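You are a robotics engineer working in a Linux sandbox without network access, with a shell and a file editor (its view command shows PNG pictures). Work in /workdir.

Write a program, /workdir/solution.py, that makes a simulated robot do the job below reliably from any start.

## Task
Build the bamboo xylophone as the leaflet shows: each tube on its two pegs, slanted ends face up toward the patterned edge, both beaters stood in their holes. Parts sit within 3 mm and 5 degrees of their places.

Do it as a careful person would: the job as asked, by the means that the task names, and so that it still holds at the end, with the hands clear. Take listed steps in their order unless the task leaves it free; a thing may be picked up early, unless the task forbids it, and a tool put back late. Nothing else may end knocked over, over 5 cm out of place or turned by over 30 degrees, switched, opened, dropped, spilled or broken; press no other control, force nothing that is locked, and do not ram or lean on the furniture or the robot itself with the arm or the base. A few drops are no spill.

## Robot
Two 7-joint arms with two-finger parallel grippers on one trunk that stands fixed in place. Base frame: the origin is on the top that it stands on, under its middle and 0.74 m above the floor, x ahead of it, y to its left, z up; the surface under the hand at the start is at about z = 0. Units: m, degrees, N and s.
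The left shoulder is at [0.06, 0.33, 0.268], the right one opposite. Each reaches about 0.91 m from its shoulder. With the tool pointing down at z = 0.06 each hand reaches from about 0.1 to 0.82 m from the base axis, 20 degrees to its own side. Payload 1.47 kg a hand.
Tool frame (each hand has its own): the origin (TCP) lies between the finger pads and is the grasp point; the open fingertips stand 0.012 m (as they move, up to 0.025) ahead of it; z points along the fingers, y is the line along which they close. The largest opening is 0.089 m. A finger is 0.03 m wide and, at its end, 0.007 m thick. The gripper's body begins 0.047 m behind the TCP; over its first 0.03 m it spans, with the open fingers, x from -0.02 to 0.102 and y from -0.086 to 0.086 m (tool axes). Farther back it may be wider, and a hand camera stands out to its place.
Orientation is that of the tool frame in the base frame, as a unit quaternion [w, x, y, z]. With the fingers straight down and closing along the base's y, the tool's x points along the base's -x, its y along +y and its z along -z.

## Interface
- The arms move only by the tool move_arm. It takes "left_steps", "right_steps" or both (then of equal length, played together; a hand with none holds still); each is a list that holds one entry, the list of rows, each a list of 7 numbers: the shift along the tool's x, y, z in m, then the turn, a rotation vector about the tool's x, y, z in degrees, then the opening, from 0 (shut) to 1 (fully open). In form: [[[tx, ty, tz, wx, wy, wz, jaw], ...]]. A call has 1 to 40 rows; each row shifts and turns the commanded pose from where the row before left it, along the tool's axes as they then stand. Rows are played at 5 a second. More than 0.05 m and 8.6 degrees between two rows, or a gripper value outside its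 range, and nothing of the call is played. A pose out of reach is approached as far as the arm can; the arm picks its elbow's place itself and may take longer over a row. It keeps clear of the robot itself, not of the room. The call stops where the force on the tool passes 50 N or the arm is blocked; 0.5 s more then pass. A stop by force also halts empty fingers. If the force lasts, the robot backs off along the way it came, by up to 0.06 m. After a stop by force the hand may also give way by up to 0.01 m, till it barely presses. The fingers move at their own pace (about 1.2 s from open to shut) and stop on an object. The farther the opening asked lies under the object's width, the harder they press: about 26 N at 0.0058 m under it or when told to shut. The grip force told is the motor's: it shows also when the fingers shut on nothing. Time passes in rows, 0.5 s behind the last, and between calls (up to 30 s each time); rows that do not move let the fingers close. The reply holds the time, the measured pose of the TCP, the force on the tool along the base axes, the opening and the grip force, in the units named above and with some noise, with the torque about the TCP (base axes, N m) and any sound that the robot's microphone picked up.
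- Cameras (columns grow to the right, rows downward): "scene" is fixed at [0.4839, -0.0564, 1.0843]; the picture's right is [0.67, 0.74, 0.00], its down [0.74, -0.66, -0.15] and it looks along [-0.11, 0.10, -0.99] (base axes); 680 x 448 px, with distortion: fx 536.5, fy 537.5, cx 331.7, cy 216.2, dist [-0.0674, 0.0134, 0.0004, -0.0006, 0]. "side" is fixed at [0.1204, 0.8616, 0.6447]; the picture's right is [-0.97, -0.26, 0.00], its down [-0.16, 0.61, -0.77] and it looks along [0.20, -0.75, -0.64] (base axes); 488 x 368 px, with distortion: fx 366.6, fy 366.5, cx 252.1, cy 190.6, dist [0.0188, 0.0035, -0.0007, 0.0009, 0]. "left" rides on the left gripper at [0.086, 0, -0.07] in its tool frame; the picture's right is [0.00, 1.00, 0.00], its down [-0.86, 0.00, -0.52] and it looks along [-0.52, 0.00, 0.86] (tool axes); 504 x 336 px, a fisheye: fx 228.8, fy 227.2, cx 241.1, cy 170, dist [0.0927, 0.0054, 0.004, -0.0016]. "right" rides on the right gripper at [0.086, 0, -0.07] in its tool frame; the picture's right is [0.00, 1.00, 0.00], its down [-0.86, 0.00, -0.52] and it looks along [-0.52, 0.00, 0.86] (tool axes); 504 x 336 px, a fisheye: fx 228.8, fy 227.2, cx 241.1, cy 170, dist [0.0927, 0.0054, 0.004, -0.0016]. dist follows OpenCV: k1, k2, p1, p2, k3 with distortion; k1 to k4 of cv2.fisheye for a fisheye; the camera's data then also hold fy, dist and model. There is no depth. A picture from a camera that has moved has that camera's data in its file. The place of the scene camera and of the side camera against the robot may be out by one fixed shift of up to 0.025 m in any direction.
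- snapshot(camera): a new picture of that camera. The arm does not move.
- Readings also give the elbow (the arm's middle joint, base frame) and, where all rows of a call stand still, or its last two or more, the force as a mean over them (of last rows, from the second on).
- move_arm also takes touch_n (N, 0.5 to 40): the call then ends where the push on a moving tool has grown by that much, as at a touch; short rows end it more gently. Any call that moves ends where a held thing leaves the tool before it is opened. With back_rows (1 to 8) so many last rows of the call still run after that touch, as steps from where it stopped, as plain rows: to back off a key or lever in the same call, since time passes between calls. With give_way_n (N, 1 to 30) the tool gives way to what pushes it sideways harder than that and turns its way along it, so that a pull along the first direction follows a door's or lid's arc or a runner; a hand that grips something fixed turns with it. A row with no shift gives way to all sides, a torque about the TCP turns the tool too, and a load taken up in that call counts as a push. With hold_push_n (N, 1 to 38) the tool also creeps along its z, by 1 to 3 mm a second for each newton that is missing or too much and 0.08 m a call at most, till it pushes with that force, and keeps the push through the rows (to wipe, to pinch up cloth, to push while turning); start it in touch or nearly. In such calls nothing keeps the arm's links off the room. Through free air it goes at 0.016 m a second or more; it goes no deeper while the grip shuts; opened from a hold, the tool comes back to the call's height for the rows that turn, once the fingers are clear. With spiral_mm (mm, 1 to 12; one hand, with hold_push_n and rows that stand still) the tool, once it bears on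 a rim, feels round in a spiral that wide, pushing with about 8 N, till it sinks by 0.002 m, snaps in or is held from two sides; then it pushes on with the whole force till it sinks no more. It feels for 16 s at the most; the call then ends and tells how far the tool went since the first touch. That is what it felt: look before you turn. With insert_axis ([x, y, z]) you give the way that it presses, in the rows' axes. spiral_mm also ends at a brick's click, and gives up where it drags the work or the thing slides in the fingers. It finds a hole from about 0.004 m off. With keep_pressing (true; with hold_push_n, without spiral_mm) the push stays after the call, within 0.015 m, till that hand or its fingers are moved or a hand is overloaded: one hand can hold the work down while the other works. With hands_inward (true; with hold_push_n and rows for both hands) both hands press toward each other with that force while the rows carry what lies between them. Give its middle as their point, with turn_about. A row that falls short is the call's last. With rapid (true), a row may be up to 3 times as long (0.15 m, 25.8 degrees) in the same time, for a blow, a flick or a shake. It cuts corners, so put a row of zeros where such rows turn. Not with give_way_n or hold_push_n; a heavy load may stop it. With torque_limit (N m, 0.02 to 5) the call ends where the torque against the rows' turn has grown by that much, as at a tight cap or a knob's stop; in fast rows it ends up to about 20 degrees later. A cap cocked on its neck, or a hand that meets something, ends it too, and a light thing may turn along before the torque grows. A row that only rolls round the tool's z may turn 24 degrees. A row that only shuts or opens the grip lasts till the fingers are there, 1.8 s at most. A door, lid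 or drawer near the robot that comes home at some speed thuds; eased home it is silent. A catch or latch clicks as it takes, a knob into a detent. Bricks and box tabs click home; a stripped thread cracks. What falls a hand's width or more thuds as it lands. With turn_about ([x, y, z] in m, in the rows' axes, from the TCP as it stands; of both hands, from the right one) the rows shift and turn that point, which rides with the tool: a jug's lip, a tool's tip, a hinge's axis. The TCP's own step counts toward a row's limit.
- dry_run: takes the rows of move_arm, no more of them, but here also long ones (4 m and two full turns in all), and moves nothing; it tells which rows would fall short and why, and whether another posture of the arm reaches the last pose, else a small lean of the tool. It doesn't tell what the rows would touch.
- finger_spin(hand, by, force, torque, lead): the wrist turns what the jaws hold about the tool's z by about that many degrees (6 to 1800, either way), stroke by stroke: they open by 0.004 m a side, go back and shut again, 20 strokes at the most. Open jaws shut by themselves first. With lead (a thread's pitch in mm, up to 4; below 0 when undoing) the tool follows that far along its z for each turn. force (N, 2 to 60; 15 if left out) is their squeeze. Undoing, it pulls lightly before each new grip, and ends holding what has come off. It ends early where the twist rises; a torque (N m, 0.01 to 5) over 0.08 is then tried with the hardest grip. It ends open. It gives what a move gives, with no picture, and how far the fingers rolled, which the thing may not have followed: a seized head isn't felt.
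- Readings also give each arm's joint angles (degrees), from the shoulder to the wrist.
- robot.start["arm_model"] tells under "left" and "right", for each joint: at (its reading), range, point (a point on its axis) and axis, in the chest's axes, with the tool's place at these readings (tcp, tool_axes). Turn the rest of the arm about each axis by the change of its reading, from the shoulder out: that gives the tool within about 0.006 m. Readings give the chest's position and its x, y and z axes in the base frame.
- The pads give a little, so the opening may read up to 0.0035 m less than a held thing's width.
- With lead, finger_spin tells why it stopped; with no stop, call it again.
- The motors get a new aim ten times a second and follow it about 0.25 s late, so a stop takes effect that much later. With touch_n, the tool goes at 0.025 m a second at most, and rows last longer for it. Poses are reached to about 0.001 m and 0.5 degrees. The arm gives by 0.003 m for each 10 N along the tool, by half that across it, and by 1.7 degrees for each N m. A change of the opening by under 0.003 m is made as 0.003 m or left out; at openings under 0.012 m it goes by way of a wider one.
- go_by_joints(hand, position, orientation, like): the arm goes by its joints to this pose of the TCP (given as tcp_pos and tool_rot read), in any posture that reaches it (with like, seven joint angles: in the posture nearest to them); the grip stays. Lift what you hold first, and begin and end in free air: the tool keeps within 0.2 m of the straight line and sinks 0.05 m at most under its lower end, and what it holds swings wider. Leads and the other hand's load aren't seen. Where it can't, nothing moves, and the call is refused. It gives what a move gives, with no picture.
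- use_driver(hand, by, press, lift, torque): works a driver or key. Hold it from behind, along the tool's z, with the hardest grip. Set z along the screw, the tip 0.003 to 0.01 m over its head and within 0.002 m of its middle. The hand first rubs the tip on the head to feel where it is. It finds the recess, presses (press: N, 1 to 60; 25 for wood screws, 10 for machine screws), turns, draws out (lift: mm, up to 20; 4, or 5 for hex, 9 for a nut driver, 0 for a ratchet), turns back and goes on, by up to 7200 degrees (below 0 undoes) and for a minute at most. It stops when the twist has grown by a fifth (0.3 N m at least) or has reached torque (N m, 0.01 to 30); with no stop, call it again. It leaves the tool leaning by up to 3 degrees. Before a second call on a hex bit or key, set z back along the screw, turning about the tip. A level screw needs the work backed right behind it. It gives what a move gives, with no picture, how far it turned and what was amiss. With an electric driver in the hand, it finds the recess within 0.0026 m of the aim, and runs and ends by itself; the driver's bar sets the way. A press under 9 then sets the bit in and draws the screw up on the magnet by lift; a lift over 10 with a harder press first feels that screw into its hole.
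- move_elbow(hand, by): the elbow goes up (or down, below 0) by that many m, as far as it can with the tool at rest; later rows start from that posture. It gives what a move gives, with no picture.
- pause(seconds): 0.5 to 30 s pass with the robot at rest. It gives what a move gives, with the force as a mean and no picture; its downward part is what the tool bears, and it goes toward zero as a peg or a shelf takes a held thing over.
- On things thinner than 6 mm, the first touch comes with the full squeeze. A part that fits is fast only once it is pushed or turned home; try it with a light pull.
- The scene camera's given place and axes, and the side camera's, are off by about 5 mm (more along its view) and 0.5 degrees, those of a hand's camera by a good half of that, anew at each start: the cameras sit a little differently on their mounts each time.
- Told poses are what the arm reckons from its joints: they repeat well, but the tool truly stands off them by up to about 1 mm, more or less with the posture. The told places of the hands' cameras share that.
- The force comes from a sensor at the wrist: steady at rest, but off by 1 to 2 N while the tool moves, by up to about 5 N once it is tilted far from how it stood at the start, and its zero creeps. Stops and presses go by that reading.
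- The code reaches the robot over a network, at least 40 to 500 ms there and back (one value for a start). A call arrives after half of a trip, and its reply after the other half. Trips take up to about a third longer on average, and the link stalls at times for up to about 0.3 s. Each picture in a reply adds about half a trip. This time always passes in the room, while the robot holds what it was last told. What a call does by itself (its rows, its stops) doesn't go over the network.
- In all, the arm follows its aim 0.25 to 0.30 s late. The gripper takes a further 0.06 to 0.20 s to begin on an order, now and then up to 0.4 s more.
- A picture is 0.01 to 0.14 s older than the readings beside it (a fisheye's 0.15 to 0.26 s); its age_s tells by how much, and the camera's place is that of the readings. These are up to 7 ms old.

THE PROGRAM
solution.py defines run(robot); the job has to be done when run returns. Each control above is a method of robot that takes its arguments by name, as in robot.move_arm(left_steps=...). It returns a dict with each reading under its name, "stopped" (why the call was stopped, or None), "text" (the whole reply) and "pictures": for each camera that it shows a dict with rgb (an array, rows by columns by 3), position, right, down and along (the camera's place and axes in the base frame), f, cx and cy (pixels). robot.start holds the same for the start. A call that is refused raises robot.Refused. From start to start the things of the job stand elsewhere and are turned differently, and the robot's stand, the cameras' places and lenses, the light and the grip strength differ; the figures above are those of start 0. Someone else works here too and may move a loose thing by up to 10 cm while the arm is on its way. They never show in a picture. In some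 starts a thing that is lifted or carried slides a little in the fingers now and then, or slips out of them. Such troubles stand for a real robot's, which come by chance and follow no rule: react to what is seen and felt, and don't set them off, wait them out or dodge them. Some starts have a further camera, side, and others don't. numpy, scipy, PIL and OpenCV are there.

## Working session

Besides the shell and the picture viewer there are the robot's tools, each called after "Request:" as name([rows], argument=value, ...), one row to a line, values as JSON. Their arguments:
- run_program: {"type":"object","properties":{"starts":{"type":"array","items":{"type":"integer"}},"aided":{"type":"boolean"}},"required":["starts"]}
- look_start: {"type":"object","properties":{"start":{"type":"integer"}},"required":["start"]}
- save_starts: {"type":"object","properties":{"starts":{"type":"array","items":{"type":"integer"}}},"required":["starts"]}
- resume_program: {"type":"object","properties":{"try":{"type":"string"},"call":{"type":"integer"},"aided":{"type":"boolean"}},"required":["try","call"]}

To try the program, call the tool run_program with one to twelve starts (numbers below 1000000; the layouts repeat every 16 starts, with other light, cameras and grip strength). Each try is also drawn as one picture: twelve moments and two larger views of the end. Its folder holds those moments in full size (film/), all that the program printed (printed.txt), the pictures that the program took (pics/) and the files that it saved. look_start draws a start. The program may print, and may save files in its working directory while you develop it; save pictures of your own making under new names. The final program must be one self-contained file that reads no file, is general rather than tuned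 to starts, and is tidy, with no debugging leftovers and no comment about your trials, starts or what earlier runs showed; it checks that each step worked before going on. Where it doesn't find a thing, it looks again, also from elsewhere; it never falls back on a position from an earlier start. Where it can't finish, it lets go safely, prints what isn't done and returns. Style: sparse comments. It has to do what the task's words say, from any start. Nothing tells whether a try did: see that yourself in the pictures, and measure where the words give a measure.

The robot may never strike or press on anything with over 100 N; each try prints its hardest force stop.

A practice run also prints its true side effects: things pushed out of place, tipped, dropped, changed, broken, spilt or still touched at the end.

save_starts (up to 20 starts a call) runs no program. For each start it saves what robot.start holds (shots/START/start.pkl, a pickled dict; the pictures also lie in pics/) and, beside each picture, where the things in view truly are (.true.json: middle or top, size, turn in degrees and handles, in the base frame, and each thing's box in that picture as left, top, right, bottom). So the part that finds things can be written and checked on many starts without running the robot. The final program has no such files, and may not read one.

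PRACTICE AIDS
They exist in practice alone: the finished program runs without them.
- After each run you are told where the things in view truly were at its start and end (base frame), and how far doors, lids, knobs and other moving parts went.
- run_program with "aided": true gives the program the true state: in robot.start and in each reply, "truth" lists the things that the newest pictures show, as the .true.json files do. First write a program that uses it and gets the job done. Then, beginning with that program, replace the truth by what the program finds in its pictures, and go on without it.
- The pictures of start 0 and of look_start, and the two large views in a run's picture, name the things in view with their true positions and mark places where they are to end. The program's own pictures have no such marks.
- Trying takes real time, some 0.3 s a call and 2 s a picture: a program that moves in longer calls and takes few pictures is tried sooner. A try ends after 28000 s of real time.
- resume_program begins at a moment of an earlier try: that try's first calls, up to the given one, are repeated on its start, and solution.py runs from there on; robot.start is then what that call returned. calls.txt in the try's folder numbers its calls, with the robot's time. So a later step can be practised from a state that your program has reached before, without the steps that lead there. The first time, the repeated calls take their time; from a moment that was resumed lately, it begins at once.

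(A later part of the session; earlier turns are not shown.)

```bash
cd /workdir && ls && wc -l p*.py && cat mk.sh && cat p4_job.py
```

```text
b1.py
b2.py
b3.py
b4.py
bak
c1.py
cg.sh
devlib.py
dv.py
e1.py
e10.py
e11.py
e12.py
e13.py
e14.py
e15.py
e16.py
e17.py
e18.py
e19.py
e2.py
e20.py
e21.py
e22.py
e23.py
e24.py
e25.py
e26.py
e27.py
e28.py
e29.py
e3.py
e30.py
e31.py
e32.py
e33.py
e4.py
e40.py
e41.py
e42.py
e43.py
e44.py
e45.py
e46.py
e5.py
e50.py
e51.py
e52.py
e53.py
e6.py
e7.py
e8.py
e9.py
ed.py
fit0.py
fix5r.npy
fix5r2.npy
geo.py
hs.py
hv.py
kin.py
l1.py
lay.py
lf0.py
lf1.py
lf2.py
lf3.py
lf4.py
lf5.py
lf6.py
lf7.py
lg.sh
mk.sh
mkstate.py
os_.py
p1_geom.py
p2_vision.py
p3_motion.py
p4_job.py
p4_old.py
p5_dev.py
pics
pt.py
pv.py
roll.pkl
rs.py
runs
sab.py
sab.sh
shots
sm.py
solution.py
start0
sv.py
t1.py
t10.py
t11.py
t12.py
t2.py
t3.py
t4.py
t5.py
t6.py
t7.py
t8.py
t9.py
truth.py
v
zm.py
   283 p1_geom.py
   384 p2_vision.py
   267 p3_motion.py
   760 p4_job.py
   434 p4_old.py
    72 p5_dev.py
    43 pt.py
     9 pv.py
  2252 total
#!/bin/bash
# mk.sh: dev build; mk.sh final: clean build
cd /workdir
if [ "$1" = final ]; then cat p1_geom.py p2_vision.py p3_motion.py p4_job.py | grep -v '#D$' > solution.py
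else cat p1_geom.py p2_vision.py p3_motion.py p4_job.py p5_dev.py > solution.py; fi
python3 -c "import ast;ast.parse(open('solution.py').read())"
# ---------------------------------------------------------------- the job

ON_TABLE = (4, 4, 0.5, 0.12, 0.12, 2)
# Places of the left hand's camera with the tool's yaw and pitch; those of the right hand are mirrored.
LOOKING_AHEAD = [(0.17, 0.52, 0.5, 0, 18), (0.17, 0.12, 0.5, 0, 18)]
LOOKING_DOWN = [(x, y, 0.48, 90, -31) for x, y in ((0.26, -0.1), (0.46, 0.12), (0.44, 0.42), (0.26, 0.66))]
PITCHES, ROLLS = (0, 15, -15, 30, -30), (0, 8, -8, 16, -16)
PROBES = 0.0013 * np.array([(0, 0), (0, 0), (1, 0), (-1, 0), (0, 1), (0, -1), (2, 0), (-2, 0), (1, 1), (-1, -1), (1, -1), (-1, 1)])
# The robot's own columns, and the far side of the table where other kits lie.
KEEP_OUT = np.vstack([np.c_[grid([0.06], [-0.33, 0.33], np.arange(0, 0.2, 0.02)), [0.065, *[0.053] * 9] * 2],
                      np.c_[grid([0.06], [-0.33, 0.33], [0.22, 0.26, 0.3]), [0.08] * 6],
                      np.c_[grid([0], [0], np.arange(0, 0.3, 0.03)), [0.055] * 10],
                      np.c_[grid([0.69, 0.74], np.linspace(-0.6, 0.6, 25), [0.02, 0.07, 0.12]), [0.029] * 150]])


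def flat(pose):
    return shift(pose[:3, 3] * (1, 1, 0)) @ turn(Z * heading(pose))


def turned(points, step):
    return [shift([x, y, 0]) @ turn(Z * yaw) for x, y in points for yaw in range(0, 360, step)]


def along(origin, axis):
    """A frame with x along an axis and y level."""
    return frame(origin, axis, Z - axis[2] * axis)


def on(base, place):
    return place if base is None else None if base.pose is None else base.pose @ place


def backed_off(tool, distance):
    """The tool moved upward within the plane of its fingers or, if it leans far, straight back."""
    return shift(distance * (-tool[:3, 2] if tilt(tool) < 147 else unit(Z - tool[2, 1] * tool[:3, 1]))) @ tool


class Grasp:
    """A tool pose in a part's stance. The fingertips' lower corner reaches `depth` under the frame `at`."""

    def __init__(self, at, yaw, pitch, depth, width, awkward=0, slack=0.012, seats=True):
        tips = downward((0.015 * np.sin(np.radians(abs(pitch))) - depth) * Z, yaw, pitch)
        self.pose, self.pivot = at @ tips @ shift(-fingertip(width) * Z), at @ turn(Z * yaw)
        self.width, self.opening, self.release = width, width + slack, width + 0.005
        self.awkward, self.seats = awkward + abs(pitch) / 10 + (0.012 - slack) * 300, seats


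def grasps_across(point, width, depth, awkward, seats):
    """Grasps on a rod that lies along x. Those whose roll is in `seats` may take it straight to its seat."""
    for yaw, pitch, roll, slack in product((0, 180), PITCHES, ROLLS, (0.012, 0.006)):
        bite = depth - 0.00035 * max(abs(roll) - 6, 0)
        if bite > 0.002:
            yield Grasp(shift(point) @ turn(X * roll), yaw, pitch, bite, width, awkward + abs(roll) / 8, slack, roll in seats)


class Part:
    """A thing of the job. Its place is kept relative to the base that it sits on, if there is one."""
    spin, least = 1.5, 0.45

    def __init__(self, name, shape, seats=None):
        self.name, self.shape, self.seats = name, shape, seats
        self.place = self.base = None
        self.last_seen = 0.3 * X

    @property
    def pose(self):
        return on(self.base, self.place)

    def lose(self, why):
        self.put(None)
        raise Setback(f'the {self.name} {why}')

    def put(self, place, base=None):
        self.place, self.base = place, base
        if place is not None:
            self.last_seen = apply(self.pose, self.shape.centre)

    def correct(self, pose):
        self.put(pose if self.base is None else inv(self.base.pose) @ pose, self.base)

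    def balls(self, pose=None):
        return np.c_[apply(self.pose if pose is None else pose, self.shape.balls[:, :3]), self.shape.balls[:, 3]]

    def stance(self):
        """The frame that the grasps refer to."""
        return self.pose @ shift(self.shape.centre)

    def laid_flat(self):
        attitude = inv(self.stance()) @ self.pose
        balls = self.balls(attitude)
        return shift((balls[:, 3] - balls[:, 2]).max() * Z) @ attitude

    def showing(self):
        return self.shape

    def play_at_rest(self):
        """A frame on the part, how far it may be off in that frame's axes, and steps to try."""
        return inv(self.pose) @ self.stance(), (4, 4, 0.6, self.spin, 0.4, 3), []

    def shows_at_rest(self, found):
        return found[0] > self.least

    def play_in_hand(self, pivot, view):
        slides = [(x, 0, z, 0, pitch, 0) for x, z, pitch in product((0.004, -0.004), (0, -0.005), (4, -4, 11, -11))]
        return pivot, (1.5, 0.7, 1.5, self.spin, 2, 1), slides

    def shows_in_hand(self, found):
        return found[0] > 0.2


class Tube(Part):
    depth, spin = PEG_TIP[0] - CUSHION[0], 8

    def stance(self):
        return along(self.pose[:3, 3], self.pose[:3, 0])

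    def roll(self):
        return rotvec(inv(self.stance()) @ self.pose)[0]

    def grasps(self):
        yield from grasps_across(0 * X, 2 * TUBE_RADIUS, 0.006, 0, [roll for roll in ROLLS if abs(roll - self.roll()) < 7])
        for x in (0.035, -0.035):
            yield from grasps_across(x * X, 2 * TUBE_RADIUS, 0.006, 2, [])


class Post(Part):
    """A part that stands in holes. Its handles (point, width, depth) are the places to take it by if it has fallen over."""

    def stance(self):
        return super().stance() if tilt(self.pose) < 30 else along(apply(self.pose, self.handles[0][0]), self.pose[:3, 2])

    def grasps(self):
        if tilt(self.pose) < 30:
            yield from self.upright_grasps()
            return
        _, width, depth = self.handles[0]
        for pitch, slack in product((45, 35, 55), (0.012, 0.006)):
            corner = shift(-0.015 * np.cos(np.radians(pitch)) * X)
            yield Grasp(corner, 0, -pitch, depth, width, (abs(pitch - 45) - pitch) / 10, slack)
        for k, (point, width, depth) in enumerate(self.handles):
            yield from grasps_across(apply(inv(self.stance()) @ self.pose, point), width, depth, k, [])


class Trestle(Post):
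    depth = BOARD_TOP - TRESTLE_FOOT
    handles = [((0.07, 0, 0.05), 0.0126, 0.0045), ((-0.07, 0, 0.027), 0.015, 0.0045)]

    def upright_grasps(self):
        for yaw, pitch in product((0, 180), PITCHES):
            yield Grasp(np.eye(4), yaw, pitch, 0.01, 0.0116, yaw == 180)


class Beater(Post):
    depth = BOARD_TOP - BEATER_FOOT
    handles = [(BEATER_HEAD * Z, 0.016, 0.0063), (0.085 * Z, 0.006, 0.004), (0.055 * Z, 0.006, 0.0035), (0.025 * Z, 0.006, 0.0025)]
    head = head_shape()

    def upright_grasps(self):
        for yaw, pitch in product(range(0, 360, 45), PITCHES):
            yield Grasp(np.eye(4), yaw, pitch, 0.007, 0.016)

    def foot_height(self):
        return apply(self.pose, BEATER_FOOT * Z)[2]

    def in_hole(self):
        return tilt(self.pose) < 30 and self.foot_height() < BOARD_TOP - self.depth / 2

    def showing(self):
        return self.head if self.in_hole() else self.shape

    def play_at_rest(self):
        if not self.in_hole():
            return super().play_at_rest()
        return shift(0.0125 * Z), (0.1, 0.1, 0.01, 4, 4, 0.01), grid([0], [0], [0], [-5, 0, 5], [-5, 0, 5], [0])

    def shows_at_rest(self, found):
        return found[int(self.in_hole())] > self.least

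    def play_in_hand(self, pivot, view):
        """One picture doesn't tell how far off so small a thing is, so that distance is kept."""
        head = centres(self.shape, self.pose)
        slides = grid([-0.004, 0, 0.004], [0], [0], [0], [-11, -5, 0, 5, 11], [0])
        return inv(self.pose) @ frame(head, view.tool[:3, 0], head - view.eye), (2, 0.7, 0.01, 1, 2, 1), slides

    def shows_in_hand(self, found):
        return found[1 if self.in_hole() else 2] > 0.3

    def feel(self, eye):
        """Corrects the distance from the camera by the height at which the foot has met the board or the hole's floor."""
        height, sight = self.foot_height(), unit(centres(self.shape, self.pose) - eye)
        level = BEATER_FOOT if self.in_hole() else np.clip(height, BOARD_TOP - 0.003, BOARD_TOP)
        print('   felt', height * 1000, level * 1000)  #D
        self.put(shift(sight * np.clip(level - height, -0.007, 0.007) * sight[2] / max(sight[2] ** 2, 0.25)) @ self.pose)


class Hold:
    """A part in a hand: its pose in the tool frame, and where it came from."""

    def __init__(self, part, arm, grasp):
        self.part, self.arm, self.grasp = part, arm, grasp
        self.origin = part.place, part.base
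        self.pivot = inv(part.pose) @ part.stance() @ grasp.pivot
        self.pose = inv(arm.pose) @ part.pose
        self.pose[1, 3] -= (inv(arm.pose) @ part.stance() @ grasp.pose)[1, 3]

    def take(self, pose):
        self.pose = inv(self.arm.pose) @ pose
        self.part.put(pose)

    def tool_at(self, pose):
        return pose @ inv(self.pose)


class Job:
    def __init__(self, robot):
        self.arms, self.refusal = [Arm(robot, 'right'), Arm(robot, 'left')], robot.Refused
        self.board, self.stand = Part('board', board_shape()), Part('stand', stand_shape())
        self.stand.least = 0.33
        rails = [frame(np.r_[np.mean(holes, 0), 0], np.r_[np.subtract(*holes[::-1]), 0], Z) for holes in LEG_HOLES]
        pegs = [frame(apply(rails[0], [x, 0, z + TUBE_RADIUS]) * (1, 0, 1), -Y, Z) for x, z in zip(PEG_X, CUSHION)]
        trestle_seats = {self.board: rails, self.stand: turned(STAND_TRESTLES, 180)}
        beater_seats = {self.board: turned(BEATER_HOLES, 45), self.stand: turned(STAND_BEATERS, 45)}
        self.trestles = [Trestle(f'trestle {k + 1}', trestle_shape(), trestle_seats) for k in range(2)]
        self.tubes = [Tube(f'{NAMES[k]} tube', tube_shape(k), {self.board: [pegs[k]], self.stand: []}) for k in range(8)]
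        self.beaters = [Beater(f'beater {k + 1}', beater_shape(), beater_seats) for k in range(2)]
        self.parts = self.trestles + self.tubes + self.beaters
        self.fixed, self.hold, self.surveys, self.calibrated, self.failed = KEEP_OUT, None, 0, False, []
        self.tries = iter(range(60))

    def room(self, without=None):
        things = [self.board, self.stand] + self.parts
        return Room(np.vstack([self.fixed] + [p.balls() for p in things if p.pose is not None and p is not without]))

    def rods(self, *without):
        return np.vstack([NO_RODS] + [placed_rods(p.shape, p.pose) for p in self.parts if p.pose is not None and p not in without])

    def members(self, base):
        return [p for p in self.parts if p.base is base]

    def to_do(self):
        return [p for p in self.parts if p.base is not self.board]

    # ---- getting about

    def rise(self, arm):
        if arm.pose[2, 3] > TRAVEL_HEIGHT - 0.005:
            return
        room = self.room()
        for entry in self.entries(arm, arm.aim):
            way = self.way_down(entry, arm.aim, room, arm.jaw, strict=False)
            if way and arm.follow(arm.joints, way[::-1], room) is not None and arm.can_follow(way[::-1]):
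                arm.move(way[::-1])
                break
        if arm.pose[2, 3] < TRAVEL_HEIGHT - 0.005:
            print('   no planned way up')  #D
            arm.move([shift((TRAVEL_HEIGHT - arm.aim[2, 3]) * Z) @ arm.aim])

    def take_turn(self, arm):
        """Parks the other arm and lifts this one to the travel height."""
        for other in self.arms:
            self.rise(other)
            if other is not arm and not other.parked:
                other.parked = other.jump(downward((0, 0.8 * other.side, 0.45), 180 + 97 * other.side))

    @staticmethod
    def entries(arm, pose):
        """Poses at the travel height from which to go down to this one."""
        out = (pose[:3, 3] - arm.shoulder) * (1, 1, 0)
        for inward, sideways in ((0, 0), (0.06, 0), (0.03, 0.07), (0.03, -0.07), (0.14, 0), (-0.06, 0)):
            place = (np.clip(norm(out), 0.22, 0.56) - inward) * unit(out) + sideways * np.cross(Z, unit(out))
            yield shift(place - out + (TRAVEL_HEIGHT - pose[2, 3]) * Z) @ pose

    @staticmethod
    def way_down(entry, pose, room, opening, strict=True):
        least = min(0.008, room.clearance(pose, opening) - 0.001)
        for above in (0.06, 0.15, 0) if least > 0.002 or not strict else ():
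            way = [entry, backed_off(pose, min(above, entry[2, 3] - pose[2, 3])), pose]
            poses = line_of_poses(*way[:2], 0.02, 10) + line_of_poses(*way[1:], 0.02, 10)
            if all(room.clearance(p, opening) >= least for p in poses):
                return way

    def ways_to(self, arm, pose, opening):
        """Yields ways down to a pose, with the joint angles at their top and at their end."""
        room = self.room()
        for entry in self.entries(arm, pose):
            way = self.way_down(entry, pose, room, opening)
            for joints in arm.postures(entry)[:16:15] if way else []:
                last = arm.follow(joints, way, room)
                if last is not None:
                    yield way, joints, last

    def visit(self, arm, pose):
        """Takes the empty hand to a pose and returns the views from the travel height and from there."""
        self.take_turn(arm)
        for way, joints, _ in islice(self.ways_to(arm, pose, arm.jaw), 4):
            if arm.jump(way[0], joints) and arm.can_follow(way):
                high = arm.look()
                arm.move(way)
                return [high, arm.look()]
        return []

    def look_closely(self, arm, point):
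        """Looks at a place from two opposite sides, each time from high up and from near by."""
        arm.grip(WIDEST)
        room, out, options = self.room(), (point - arm.shoulder) * (1, 1, 0), []
        middle = point - unit(out) * (norm(out) - np.clip(norm(out), 0.27, 0.55))
< truncated lines 433-616 >
...elf.room(part), []
        for grasp in grasps:
            tool = part.stance() @ grasp.pose
            space = [room.clearance(backed_off(tool, distance), grasp.opening) for distance in (0.003, 0.05)]
            for arm in self.arms if min(space) > 0.001 else []:
                failures = sum(p is part and a is arm and np.allclose(g.pose, grasp.pose) for p, a, g in self.failed)
                for joints in arm.postures(tool)[:1]:
                    cramped = max(0.02 - space[1], 0) * 150 + arm.crowding(tool)
                    picks.append((grasp.awkward + cramped + arm.strain(joints) + 0.3 * arm.parked + 2 * failures, arm, grasp, joints))
        return sorted(picks, key=lambda pick: pick[0])

    def hidden(self, beater, pose, camera):
        """Whether something stands between a camera and the hole that a beater is to go into."""
        rods = self.rods(beater)
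        hole, eye = apply(pose, BOARD_TOP * Z), camera[:3, 3] + beater.depth * Z
        return (segment_gap(hole, eye, rods[:, :3], rods[:, 3:6]) < rods[:, 6] + 0.008).any()

    def plans(self, part, places, base):
        """Yields an arm, a grasp, the way down to it with its first posture, and a place that can be reached with it."""
        room, options, tried = self.room(part), [], []
        picks = self.picks(part, [grasp for grasp in part.grasps() if grasp.seats or base is None])
        for arm in self.arms:
            for cost, _, grasp, first in [pick for pick in picks if pick[1] is arm][:24]:
                hold = inv(part.pose) @ part.stance() @ grasp.pose
                for k, place in enumerate(places):
                    target = on(base, place) @ hold
                    for last in arm.postures(target)[:1] if room.clearance(target, grasp.release) > -0.001 else []:
                        extra = k / 20 if base is None else 3 * (part in self.beaters and self.hidden(part, base.pose @ place, target @ arm.mount))
                        options.append((cost + arm.strain(last) + abs(last[6] - first[6]) / 200 + extra, arm, grasp, hold, place))
        print('   options', len(picks), len(options))  #D
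        for cost, arm, grasp, hold, place in sorted(options, key=lambda option: option[0]):
            tool, target = part.pose @ hold, on(base, place) @ hold
            lifted, over = backed_off(tool, 0.035), shift((part.depth + 0.015) * Z) @ target
            if tried.count((arm, grasp)) < 3:
                tried.append((arm, grasp))
                for way, top, joints in islice(self.ways_to(arm, backed_off(tool, 0.075), grasp.opening), 1):
                    joints = arm.follow(joints, [tool, lifted], room)
                    route = joints is not None and next(find_routes(arm, joints, room, lifted, over, grasp.width, part.balls(inv(hold))), None)
                    if route and arm.follow(route[1], [target], room) is not None:
                        print('   plan', base is not None, arm.name, show(grasp.pose), round(cost, 2), top, route[1], 'height %.2f' % max(p[2, 3] for p in route[0]))  #D
                        yield arm, grasp, way, top, place
                        tried += [(arm, like) for _, _, like, _ in picks if norm(apply(like.pose - grasp.pose, -0.15 * Z)) < 0.015] * 3

    # ---- handling

    def approach(self, part, arm, grasp, way, top):
        """Goes down to just above a grasp, measuring the part on the way; tells whether the arm could."""
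        self.take_turn(arm)
        arm.grip(grasp.opening)
        if not arm.jump(way[0], top) or not arm.can_follow(way + [part.stance() @ grasp.pose]):
            return False
        arm.go(way)
        planned = part.pose
        for height in (0.03, 0.015):
            if not self.check_part(part, [arm.look()], part in self.tubes):
                part.lose('is not where it was')
            if gap(planned, part.pose)[1] > 18:
                raise Surprise
            arm.go([backed_off(part.stance() @ grasp.pose, height)], step=0.01, touch_n=5)
        return True

    def pick(self, part, arm, grasp):
        arm.go([part.stance() @ grasp.pose], step=0.005, touch_n=4)
        print('   at pick', show(inv(part.stance() @ grasp.pose) @ arm.pose), arm.force)  #D
        self.hold = Hold(part, arm, grasp)
        arm.grip(0)
        print('   gripped', arm.opening, arm.force, show(inv(part.stance() @ grasp.pose) @ arm.pose))  #D
        if not -0.004 < arm.opening - grasp.width < 0.002:
            self.let_go(grasp.opening)
            part.lose('was missed')
        part.put(part.pose)
        arm.go([backed_off(arm.aim, 0.018)], step=0.004)
        arm.go([backed_off(arm.aim, 0.017)])
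        self.check_hold()

    def check_hold(self):
        """Measures how the part sits in the fingers, where it may have slid, and returns the picture."""
        hold, part, arm = self.hold, self.hold.part, self.hold.arm
        view = arm.look()
        part.put(arm.pose @ hold.pose)
        if arm.opening < 0.002:
            self.hold = None
            part.lose('slipped out')
        pivot, spreads, slides = part.play_in_hand(hold.pivot, view)
        pose, found = track(part.showing(), [part.pose] + [nudged(part.pose, pivot, slide) for slide in slides], [view], spreads,
                            self.rods(part, *self.trestles), pivot)
        print('   held', show(inv(part.pose @ pivot) @ pose @ pivot), found, arm.opening)  #D
        hold.take(pose if part.shows_in_hand(found) else part.pose)
        return view

    def carry(self, place, base):
        hold, part, arm = self.hold, self.hold.part, self.hold.arm
        target = hold.tool_at(on(base, place))
        over = shift((part.depth + 0.015) * Z) @ target
        if part in self.trestles and base is self.board:
            over = shift(-0.015 * np.sign(place[1, 3]) * base.pose[:3, 1]) @ over
        for poses, _ in find_routes(arm, arm.joints, self.room(part), arm.aim, over, hold.grasp.width, part.balls(hold.pose)):
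            if arm.can_follow(poses[len(poses) % 2::2][-38:] + [target]):
                return arm.go(poses)
        raise Setback(f'there is no way to carry the {part.name}')

    def let_go(self, opening):
        arm, self.hold = self.hold.arm, None
        arm.grip(opening)
        arm.go([backed_off(arm.aim, 0.05)], step=0.01)

    def lay_down(self, place):
        hold = self.hold
        self.check_hold()
        target = hold.tool_at(place)
        hold.arm.move([shift(-0.004 * Z) @ target], step=0.003, touch_n=3)
        print('   laid', show(inv(target) @ hold.arm.pose), hold.arm.force)  #D
        hold.part.put(hold.arm.pose @ hold.pose)
        self.let_go(hold.grasp.opening)

    def sight(self, seat, base):
        """Measures the held part and its seat in one picture, and returns the seat's pose."""
        part = self.hold.part
        if not self.check_base(base, [self.check_hold()], bare=part not in self.tubes):
            raise Setback(f'the {base.name} is not where it was')
        print('   align', show(inv(base.pose @ seat) @ part.pose))  #D
        return base.pose @ seat

    def insert(self, seat, base):
        """Lowers the held part into a seat; if it meets a rim, it is lifted and tried a little to the side."""
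        hold, part, arm = self.hold, self.hold.part, self.hold.arm
        hover = shift((part.depth + 0.004) * Z)
        for x, y in PROBES:
            arm.go([shift(0.002 * Z) @ hover @ hold.tool_at(self.sight(seat, base))], step=0.01, touch_n=5)
            goal = self.sight(seat, base)
            target = hold.tool_at(goal)
            target = shift(x * np.cross(target[:3, 1], Z) + y * target[:3, 1]) @ target
            arm.go([hover @ target], step=0.005)
            stopped = arm.move([shift(-0.007 * Z) @ target], step=0.0015, touch_n=3)
            print('   down', x, y, (arm.pose - target)[:3, 3] * 1000, arm.force, stopped and stopped[:80])  #D
            if stopped and part in self.beaters:
                part.put(arm.pose @ hold.pose)
                part.feel(apply(arm.pose, arm.mount[:3, 3]))
                hold.take(part.pose)
            self.check_hold()
            print('   is at', show(inv(goal) @ part.pose))  #D
            if (apply(inv(goal) @ part.pose, part.shape.feet) - part.shape.feet)[:, 2].max() < 0.006:
                if part in self.beaters:
                    self.rest_in_corner(seat, base)
                part.put(seat, base)
                return self.let_go(hold.grasp.release)
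            arm.go([shift(part.depth / 2 * Z) @ arm.aim, shift(0.011 * Z) @ hover @ target], step=0.005)
        raise Setback(f'the {part.name} does not go into its seat')

    def rest_in_corner(self, seat, base):
        """Let go upright, a beater would topple in its wide, square hole; so it is first eased into a corner."""
        hold, arm, shape = self.hold, self.hold.arm, self.hold.part.shape
        corner, foot = base.pose[:3, :3] @ (-1, -1, 0), apply(base.pose @ seat, BEATER_FOOT * Z)
        swing = np.degrees(np.cross(Z, centres(shape, base.pose @ seat - hold.part.pose) - 0.0024 * corner) / (BEATER_HEAD - BEATER_FOOT))
        lifted = shift(0.002 * Z) @ arm.aim
        arm.go([lifted, shift(foot + 0.0033 * corner) @ turn(swing) @ shift(-foot) @ lifted], step=0.001)
        goal = self.sight(seat, base)
        offset = (centres(shape, goal - hold.part.pose) + 0.0009 * corner) * (1, 1, 0)
        print('   corner', swing, offset * 1000, arm.force)  #D
        arm.go([shift(offset - 0.003 * Z) @ arm.aim], step=0.001)

    def deliver(self, place, base):
        part, arm = self.hold.part, self.hold.arm
        self.carry(place, base)
        self.lay_down(place) if base is None else self.insert(place, base)
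        self.confirm(part, arm)

    def confirm(self, part, arm, twisted=False):
        views = [arm.look()]
        if part.base is not None:
            self.check_base(part.base, views)
        if not self.check_part(part, views, twisted):
            part.lose('did not stay where it was put')

    def put_back(self):
        """Returns a part that is still held to where it came from or, failing that, sets it down where it is."""
        try:
            if self.hold:
                self.check_hold()
                self.deliver(*self.hold.origin)
        except Setback as setback:
            print(setback)
        if self.hold:
            arm = self.hold.arm
            arm.move([shift(-arm.aim[2, 3] * Z) @ arm.aim], step=0.004, touch_n=3)
            self.hold.part.put(arm.pose @ self.hold.pose)
            self.let_go(self.hold.grasp.opening)

    def transfer(self, part, places, base):
        for arm, grasp, way, top, place in islice(self.plans(part, places, base), 12):
            if self.approach(part, arm, grasp, way, top):
                self.failed.append((part, arm, grasp))
                self.pick(part, arm, grasp)
                self.deliver(place, base)
                self.failed.pop()
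                return True
        return False

    def roll(self, tube):
        """Rolls a tube by one stroke toward where its cut faces up. The fingers lean ahead, or it would only slide."""
        room, stance = self.room(tube), tube.stance()
        for angle in sorted(360 * np.arange(-1, 2) - tube.roll(), key=abs):
            way_over = np.linspace(0, -TUBE_RADIUS * np.radians(angle), 6)[1:, None] * stance[:3, 1]
            if not 10 < abs(angle) < 370 or min(room.gaps(tube.balls(pose)).min() for pose in shift(way_over) @ tube.pose) < 0.002:
                continue
            angle /= np.ceil(abs(angle) / 100)
            travel, leaning = -TUBE_RADIUS * np.radians(angle), turn(X * 18 * np.sign(angle))
            stroke = shift(travel * (stance + stance @ leaning)[:3, 1])
            presses = [Grasp(leaning @ shift([x, -travel / 2, 0]), yaw, 0, -TUBE_RADIUS, 0.03, abs(x) * 50, slack=0)
                       for yaw in (90, -90) for x in (0, 0.02, -0.02)]
            for _, arm, press, _ in self.picks(tube, presses):
                start = stance @ press.pose
                way, top, joints = next(self.ways_to(arm, backed_off(start, 0.075), press.opening), [None] * 3)
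                clear = way and room.clearance(stroke @ start, press.opening) > 0.003
                if clear and arm.follow(joints, [start, stroke @ start], room) is not None and self.approach(tube, arm, press, way, top):
                    print('   rolling', tube.roll(), angle)  #D
                    arm.move([backed_off(tube.stance() @ press.pose, -0.003)], step=0.002, touch_n=2)
                    print('   touch', show(inv(tube.stance() @ press.pose) @ arm.pose), arm.force)  #D
                    arm.move([arm.aim] * 3 + [stroke @ arm.aim], step=0.002, hold_push_n=3)
                    print('   stroke', show(inv(tube.stance() @ press.pose) @ arm.pose), arm.force)  #D
                    arm.go([backed_off(arm.aim, 0.05)], step=0.01)
                    tube.put(shift(travel * stance[:3, 1]) @ tube.pose @ turn(X * angle))
                    self.confirm(tube, arm, twisted=True)
                    return True
        return False

    def advance(self, part):
        """Takes a part to its seat or, failing that, rolls it or puts it down in a better place; tells whether it could."""
        rolls = part in self.tubes and abs(part.pose[2, 0]) < 0.03 and part.pose[2, 3] < 0.03
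        lying = part in self.tubes or tilt(part.pose) > 30
        return (self.transfer(part, self.free_seats(part, self.board), self.board)
                or rolls and abs(part.roll()) > 10 and self.roll(part)
                or lying and self.transfer(part, self.free_seats(part, self.stand), self.stand)
                or lying and self.transfer(part, self.free_spots(part), None)
                or rolls and self.roll(part))

    def seat(self, part):
        for _ in islice(self.tries, 12):
            print('==', part.name, self.arms[0].reply['t'], self.arms[1].reply['t'])  #D
            if part.pose is None:
                raise Setback(f'the {part.name} was not found')
            with suppress(Surprise):
                if not self.advance(part):
                    break
            if part.base is self.board:
                return
        part.lose('cannot be taken to its seat from where it lies')

    def build(self):
        for _ in self.tries:
            try:
                self.put_back()
                self.take_stock() if self.calibrated else self.get_to_know()
                if not self.to_do():
                    break
                for part in self.to_do():
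                    self.seat(part)
            except (Setback, self.refusal) as setback:
                print(f'{setback}; looking again')


def run(robot):
    job = Job(robot)
    job.build()
    try:
        job.put_back()
        job.take_turn(None)
    except (Setback, robot.Refused) as setback:
        print(setback)
    missing = ', '.join(part.name for part in job.to_do())
    print(f'Not in place: {missing}.' if missing else 'The xylophone is built.')
```

```bash
cd /workdir && sed -n 268,470p p4_job.py
```

```text
        out = (pose[:3, 3] - arm.shoulder) * (1, 1, 0)
        for inward, sideways in ((0, 0), (0.06, 0), (0.03, 0.07), (0.03, -0.07), (0.14, 0), (-0.06, 0)):
            place = (np.clip(norm(out), 0.22, 0.56) - inward) * unit(out) + sideways * np.cross(Z, unit(out))
            yield shift(place - out + (TRAVEL_HEIGHT - pose[2, 3]) * Z) @ pose

    @staticmethod
    def way_down(entry, pose, room, opening, strict=True):
        least = min(0.008, room.clearance(pose, opening) - 0.001)
        for above in (0.06, 0.15, 0) if least > 0.002 or not strict else ():
            way = [entry, backed_off(pose, min(above, entry[2, 3] - pose[2, 3])), pose]
            poses = line_of_poses(*way[:2], 0.02, 10) + line_of_poses(*way[1:], 0.02, 10)
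            if all(room.clearance(p, opening) >= least for p in poses):
                return way

    def ways_to(self, arm, pose, opening):
        """Yields ways down to a pose, with the joint angles at their top and at their end."""
        room = self.room()
        for entry in self.entries(arm, pose):
            way = self.way_down(entry, pose, room, opening)
            for joints in arm.postures(entry)[:16:15] if way else []:
                last = arm.follow(joints, way, room)
                if last is not None:
                    yield way, joints, last

    def visit(self, arm, pose):
        """Takes the empty hand to a pose and returns the views from the travel height and from there."""
        self.take_turn(arm)
        for way, joints, _ in islice(self.ways_to(arm, pose, arm.jaw), 4):
            if arm.jump(way[0], joints) and arm.can_follow(way):
                high = arm.look()
                arm.move(way)
                return [high, arm.look()]
        return []

    def look_closely(self, arm, point):
        """Looks at a place from two opposite sides, each time from high up and from near by."""
        arm.grip(WIDEST)
        room, out, options = self.room(), (point - arm.shoulder) * (1, 1, 0), []
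        middle = point - unit(out) * (norm(out) - np.clip(norm(out), 0.27, 0.55))
        for height, yaw in product((0.14, 0.18, 0.22), range(0, 180, 30)):
            pair = [downward(middle + height * Z, yaw + side) for side in (0, 180)]
            options.append((height - min(min(room.clearance(p, WIDEST) for p in pair), 0.05) * 2, pair))
        for _, pair in sorted(options, key=lambda option: option[0]):
            if all(next(self.ways_to(arm, pose, WIDEST), None) for pose in pair):
                break
        return [self.visit(arm, pose) for pose in pair]

    def survey(self, viewpoints=LOOKING_DOWN):
        """Looks over the whole table, each time from somewhat other places."""
        views, offset = {}, [(0, 0, 0), (0.03, 0.1, 0), (-0.05, -0.06, 0)][self.surveys % 3]
        self.surveys += 1
        for arm in self.arms:
            self.take_turn(arm)
            arm.grip(WIDEST)
            views[arm] = []
            for *eye, yaw, pitch in viewpoints:
                tool = downward(0 * Z, yaw * arm.side, pitch)
                if arm.jump(shift(np.add(eye, offset) * (1, arm.side, 1) - apply(tool, [0.086, 0, -0.07])) @ tool):
                    views[arm].append(arm.look())
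        return views

    # ---- finding things

    def check_base(self, base, views, bare=True):
        """Corrects the pose of the board or the stand, first with what sits on it, then bare; tells whether it shows there."""
        members, shows = self.members(base), False
        for pieces in (members, []) if bare and members else (members,):
            pose, found = fit(base.shape, flat(base.pose), views, ON_TABLE, self.rods(*pieces), [(p.shape, p.place) for p in pieces],
                              reaches=(3, 2, 2) if shows else (6, 4, 2, 2))
            print('   base', base.name, len(pieces), show(inv(base.pose) @ pose), found)  #D
            if found[0] > base.least:
                base.put(pose)
                shows = True
        return shows

    def find_base(self, base, views, strictness=1):
        if base.place is not None and self.check_base(base, views):
            return True
        members = [(p.shape, p.place) for p in self.members(base)]
        for score, pose in search_level(combined(base.shape, members), views, BOARD_TOP, 0.015):
            fits = [fit(base.shape, pose @ turn(Z * yaw), views, (8, 8, 1, 0.2, 0.2, 4), members=members) for yaw in (0, 180)]
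            pose, found = max(fits, key=lambda item: item[1].sum())
            print('   found', base.name, round(score, 2), show(pose), found, fits[0][1], fits[1][1])  #D
            if score > 0.3 and found[0] > strictness * base.least:
                base.put(flat(pose))
                return True
        return False

    def check_part(self, part, views, twisted=False):
        """Corrects the pose of a part that is at rest; tells whether it still shows there."""
        (pivot, spreads, steps), seated = part.play_at_rest(), part.base is self.board
        starts = [part.pose] + [nudged(part.pose, pivot, step) for step in steps]
        if twisted:
            starts += list(part.stance() @ twists(part.shape, range(0, 360, 45)))
        pose, found = track(part.showing(), starts, views, spreads, self.rods(part), pivot)
        moved = norm(centres(part.shape, pose - part.pose))
        print('   check', part.name, show(inv(part.pose @ pivot) @ pose @ pivot), found, centres(part.shape, pose - part.pose) * 1000)  #D
        if not part.shows_at_rest(found) or moved > (0.005 if seated and part not in self.beaters else 0.025):
            return False
        if not seated:
            part.correct(pose)
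        elif part in self.beaters and moved > 0.0035:
            print(f'the {part.name} leans')
            part.put(pose)
        return True

    def find_tube(self, tube, views):
        for score, pose in search_level(tube.shape, views, TUBE_RADIUS, 0.004)[:1]:
            fits = [fit(tube.shape, pose @ turn(Z * yaw), views, (4, 4, 0.5, 10, 0.3, 3)) for yaw in (0, 180)]
            pose, found = max(fits, key=lambda item: item[1][2])
            print('   found', tube.name, round(score, 2), show(pose), found)  #D
            if score > 0.6 and found[0] > 0.45:
                tube.put(pose)

    def locate(self, part, views):
        """Finds a part wherever and however it lies, which may be in its seat."""
        part.put(None)
        shape, others = part.shape, self.rods()
        for score, pose in search_fallen(shape, views, others, part.last_seen, 0.15):
            print('   candidate', part.name, round(score, 2), show(pose))  #D
            middle = apply(pose, shape.centre)
            if score < 0.3:
                break
            arm = min(self.arms, key=lambda arm: abs(norm((middle - arm.shoulder)[:2]) - 0.38))
            close = sum(self.look_closely(arm, middle), []) or views
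            for score, pose in search_fallen(shape, close, others, middle, 0.02, 20000)[:1]:
                pose, found = track(shape, pose @ twists(shape, range(0, 360, 30)), close, (3, 3, 3, 8, 8, 8), others)
                print('   located', part.name, round(score, 2), show(pose), 'tilt %.0f' % tilt(pose), found)  #D
                if found[1] > 0.65 and part in self.beaters and self.stands_in_hole(part, pose, close):
                    return
                if score > 0.4 and found[0] > 0.65 and found[1] > 0.25:
                    part.put(pose)
                    for seat in self.free_seats(part, self.board):
                        seen, meant = (apply(p, np.vstack([shape.centre, shape.feet])) for p in (pose, self.board.pose @ seat))
                        if norm(seen - meant, axis=1).max() < 0.006:
                            part.put(seat, self.board)
                    return

    def stands_in_hole(self, beater, pose, views):
        """A stick hardly shows on bamboo or under its head, so a head over a hole is taken to stand in it."""
        for base, holes in ((self.board, BEATER_HOLES), (self.stand, STAND_BEATERS)):
            for place in shift(np.c_[holes, [0, 0]]):
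                if norm(centres(beater.shape, pose - base.pose @ place)) < 0.018:
                    beater.put(place, base)
                    if self.check_part(beater, views):
                        return True
        beater.put(None)
        return False

    def calibrate(self, arm, views):
        """Learns from the board how the camera sits on its mount."""
        visits = self.look_closely(arm, self.board.last_seen - 0.008 * Z)
        mount, pose, found = calibrate(self.board.shape, self.board.pose, arm.mount, [[v] for v in views] + list(zip(*visits)))
        print('   mount', arm.name, show(inv(arm.mount) @ mount), show(pose), found)  #D
        if found < 0.6 or not all(visits):
            raise Setback(f'the {arm.name} camera could not be calibrated')
        arm.mount = mount
        self.board.put(flat(pose))
        for view in sum(visits, views):
            view.remount(mount)
        return sum(visits, [])

    def get_to_know(self):
        views, leaflet = self.survey(LOOKING_AHEAD + LOOKING_DOWN), Part('leaflet', leaflet_shape())
        self.fixed = np.vstack([KEEP_OUT] + [leaflet.balls(pose) for pose in find_leaflets(leaflet.shape, sum(views.values(), []))])
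        views = {arm: [view for view in views[arm] if tilt(view.camera) > 160] for arm in self.arms}
        every = sum(views.values(), [])
        for part, (x, y) in zip(self.trestles + self.beaters, STAND_TRESTLES + STAND_BEATERS):
            part.place, part.base = shift([x, y, 0]), self.stand
        for base in (self.stand, self.board):
            if not self.find_base(base, every, strictness=0.5):
                raise Setback(f'the {base.name} was not found')
        for arm in self.arms[::-1]:
            every += self.calibrate(arm, views[arm])
        if not self.find_base(self.stand, every):
            raise Setback('the stand was not found')
        self.calibrated = True
        for tube in self.tubes:
            self.find_tube(tube, every)
        for tube in self.tubes:
            if tube.pose is None:
                self.locate(tube, every)

    def take_stock(self):
        """Finds again whatever is not where it is thought to be."""
        views = sum(self.survey().values(), [])
        if not self.find_base(self.board, views):
            raise Setback('the board was not found')
        self.find_base(self.stand, views)
        covered = self.trestles if any(tube.base is self.board for tube in self.tubes) else []
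        lost = [p for p in self.parts if p not in covered and (p.pose is None or not self.check_part(p, views))]
        for part in lost:
            part.put(None)
        for part in lost:
            self.locate(part, views)

    # ---- planning

    def free_seats(self, part, base):
        twins = [p.pose for p in self.parts if p is not part and p.seats is part.seats and p.pose is not None]
        return [seat for seat in part.seats[base] if all(gap(base.pose @ seat, twin)[0] > 0.02 for twin in twins)]

    def free_spots(self, part):
```

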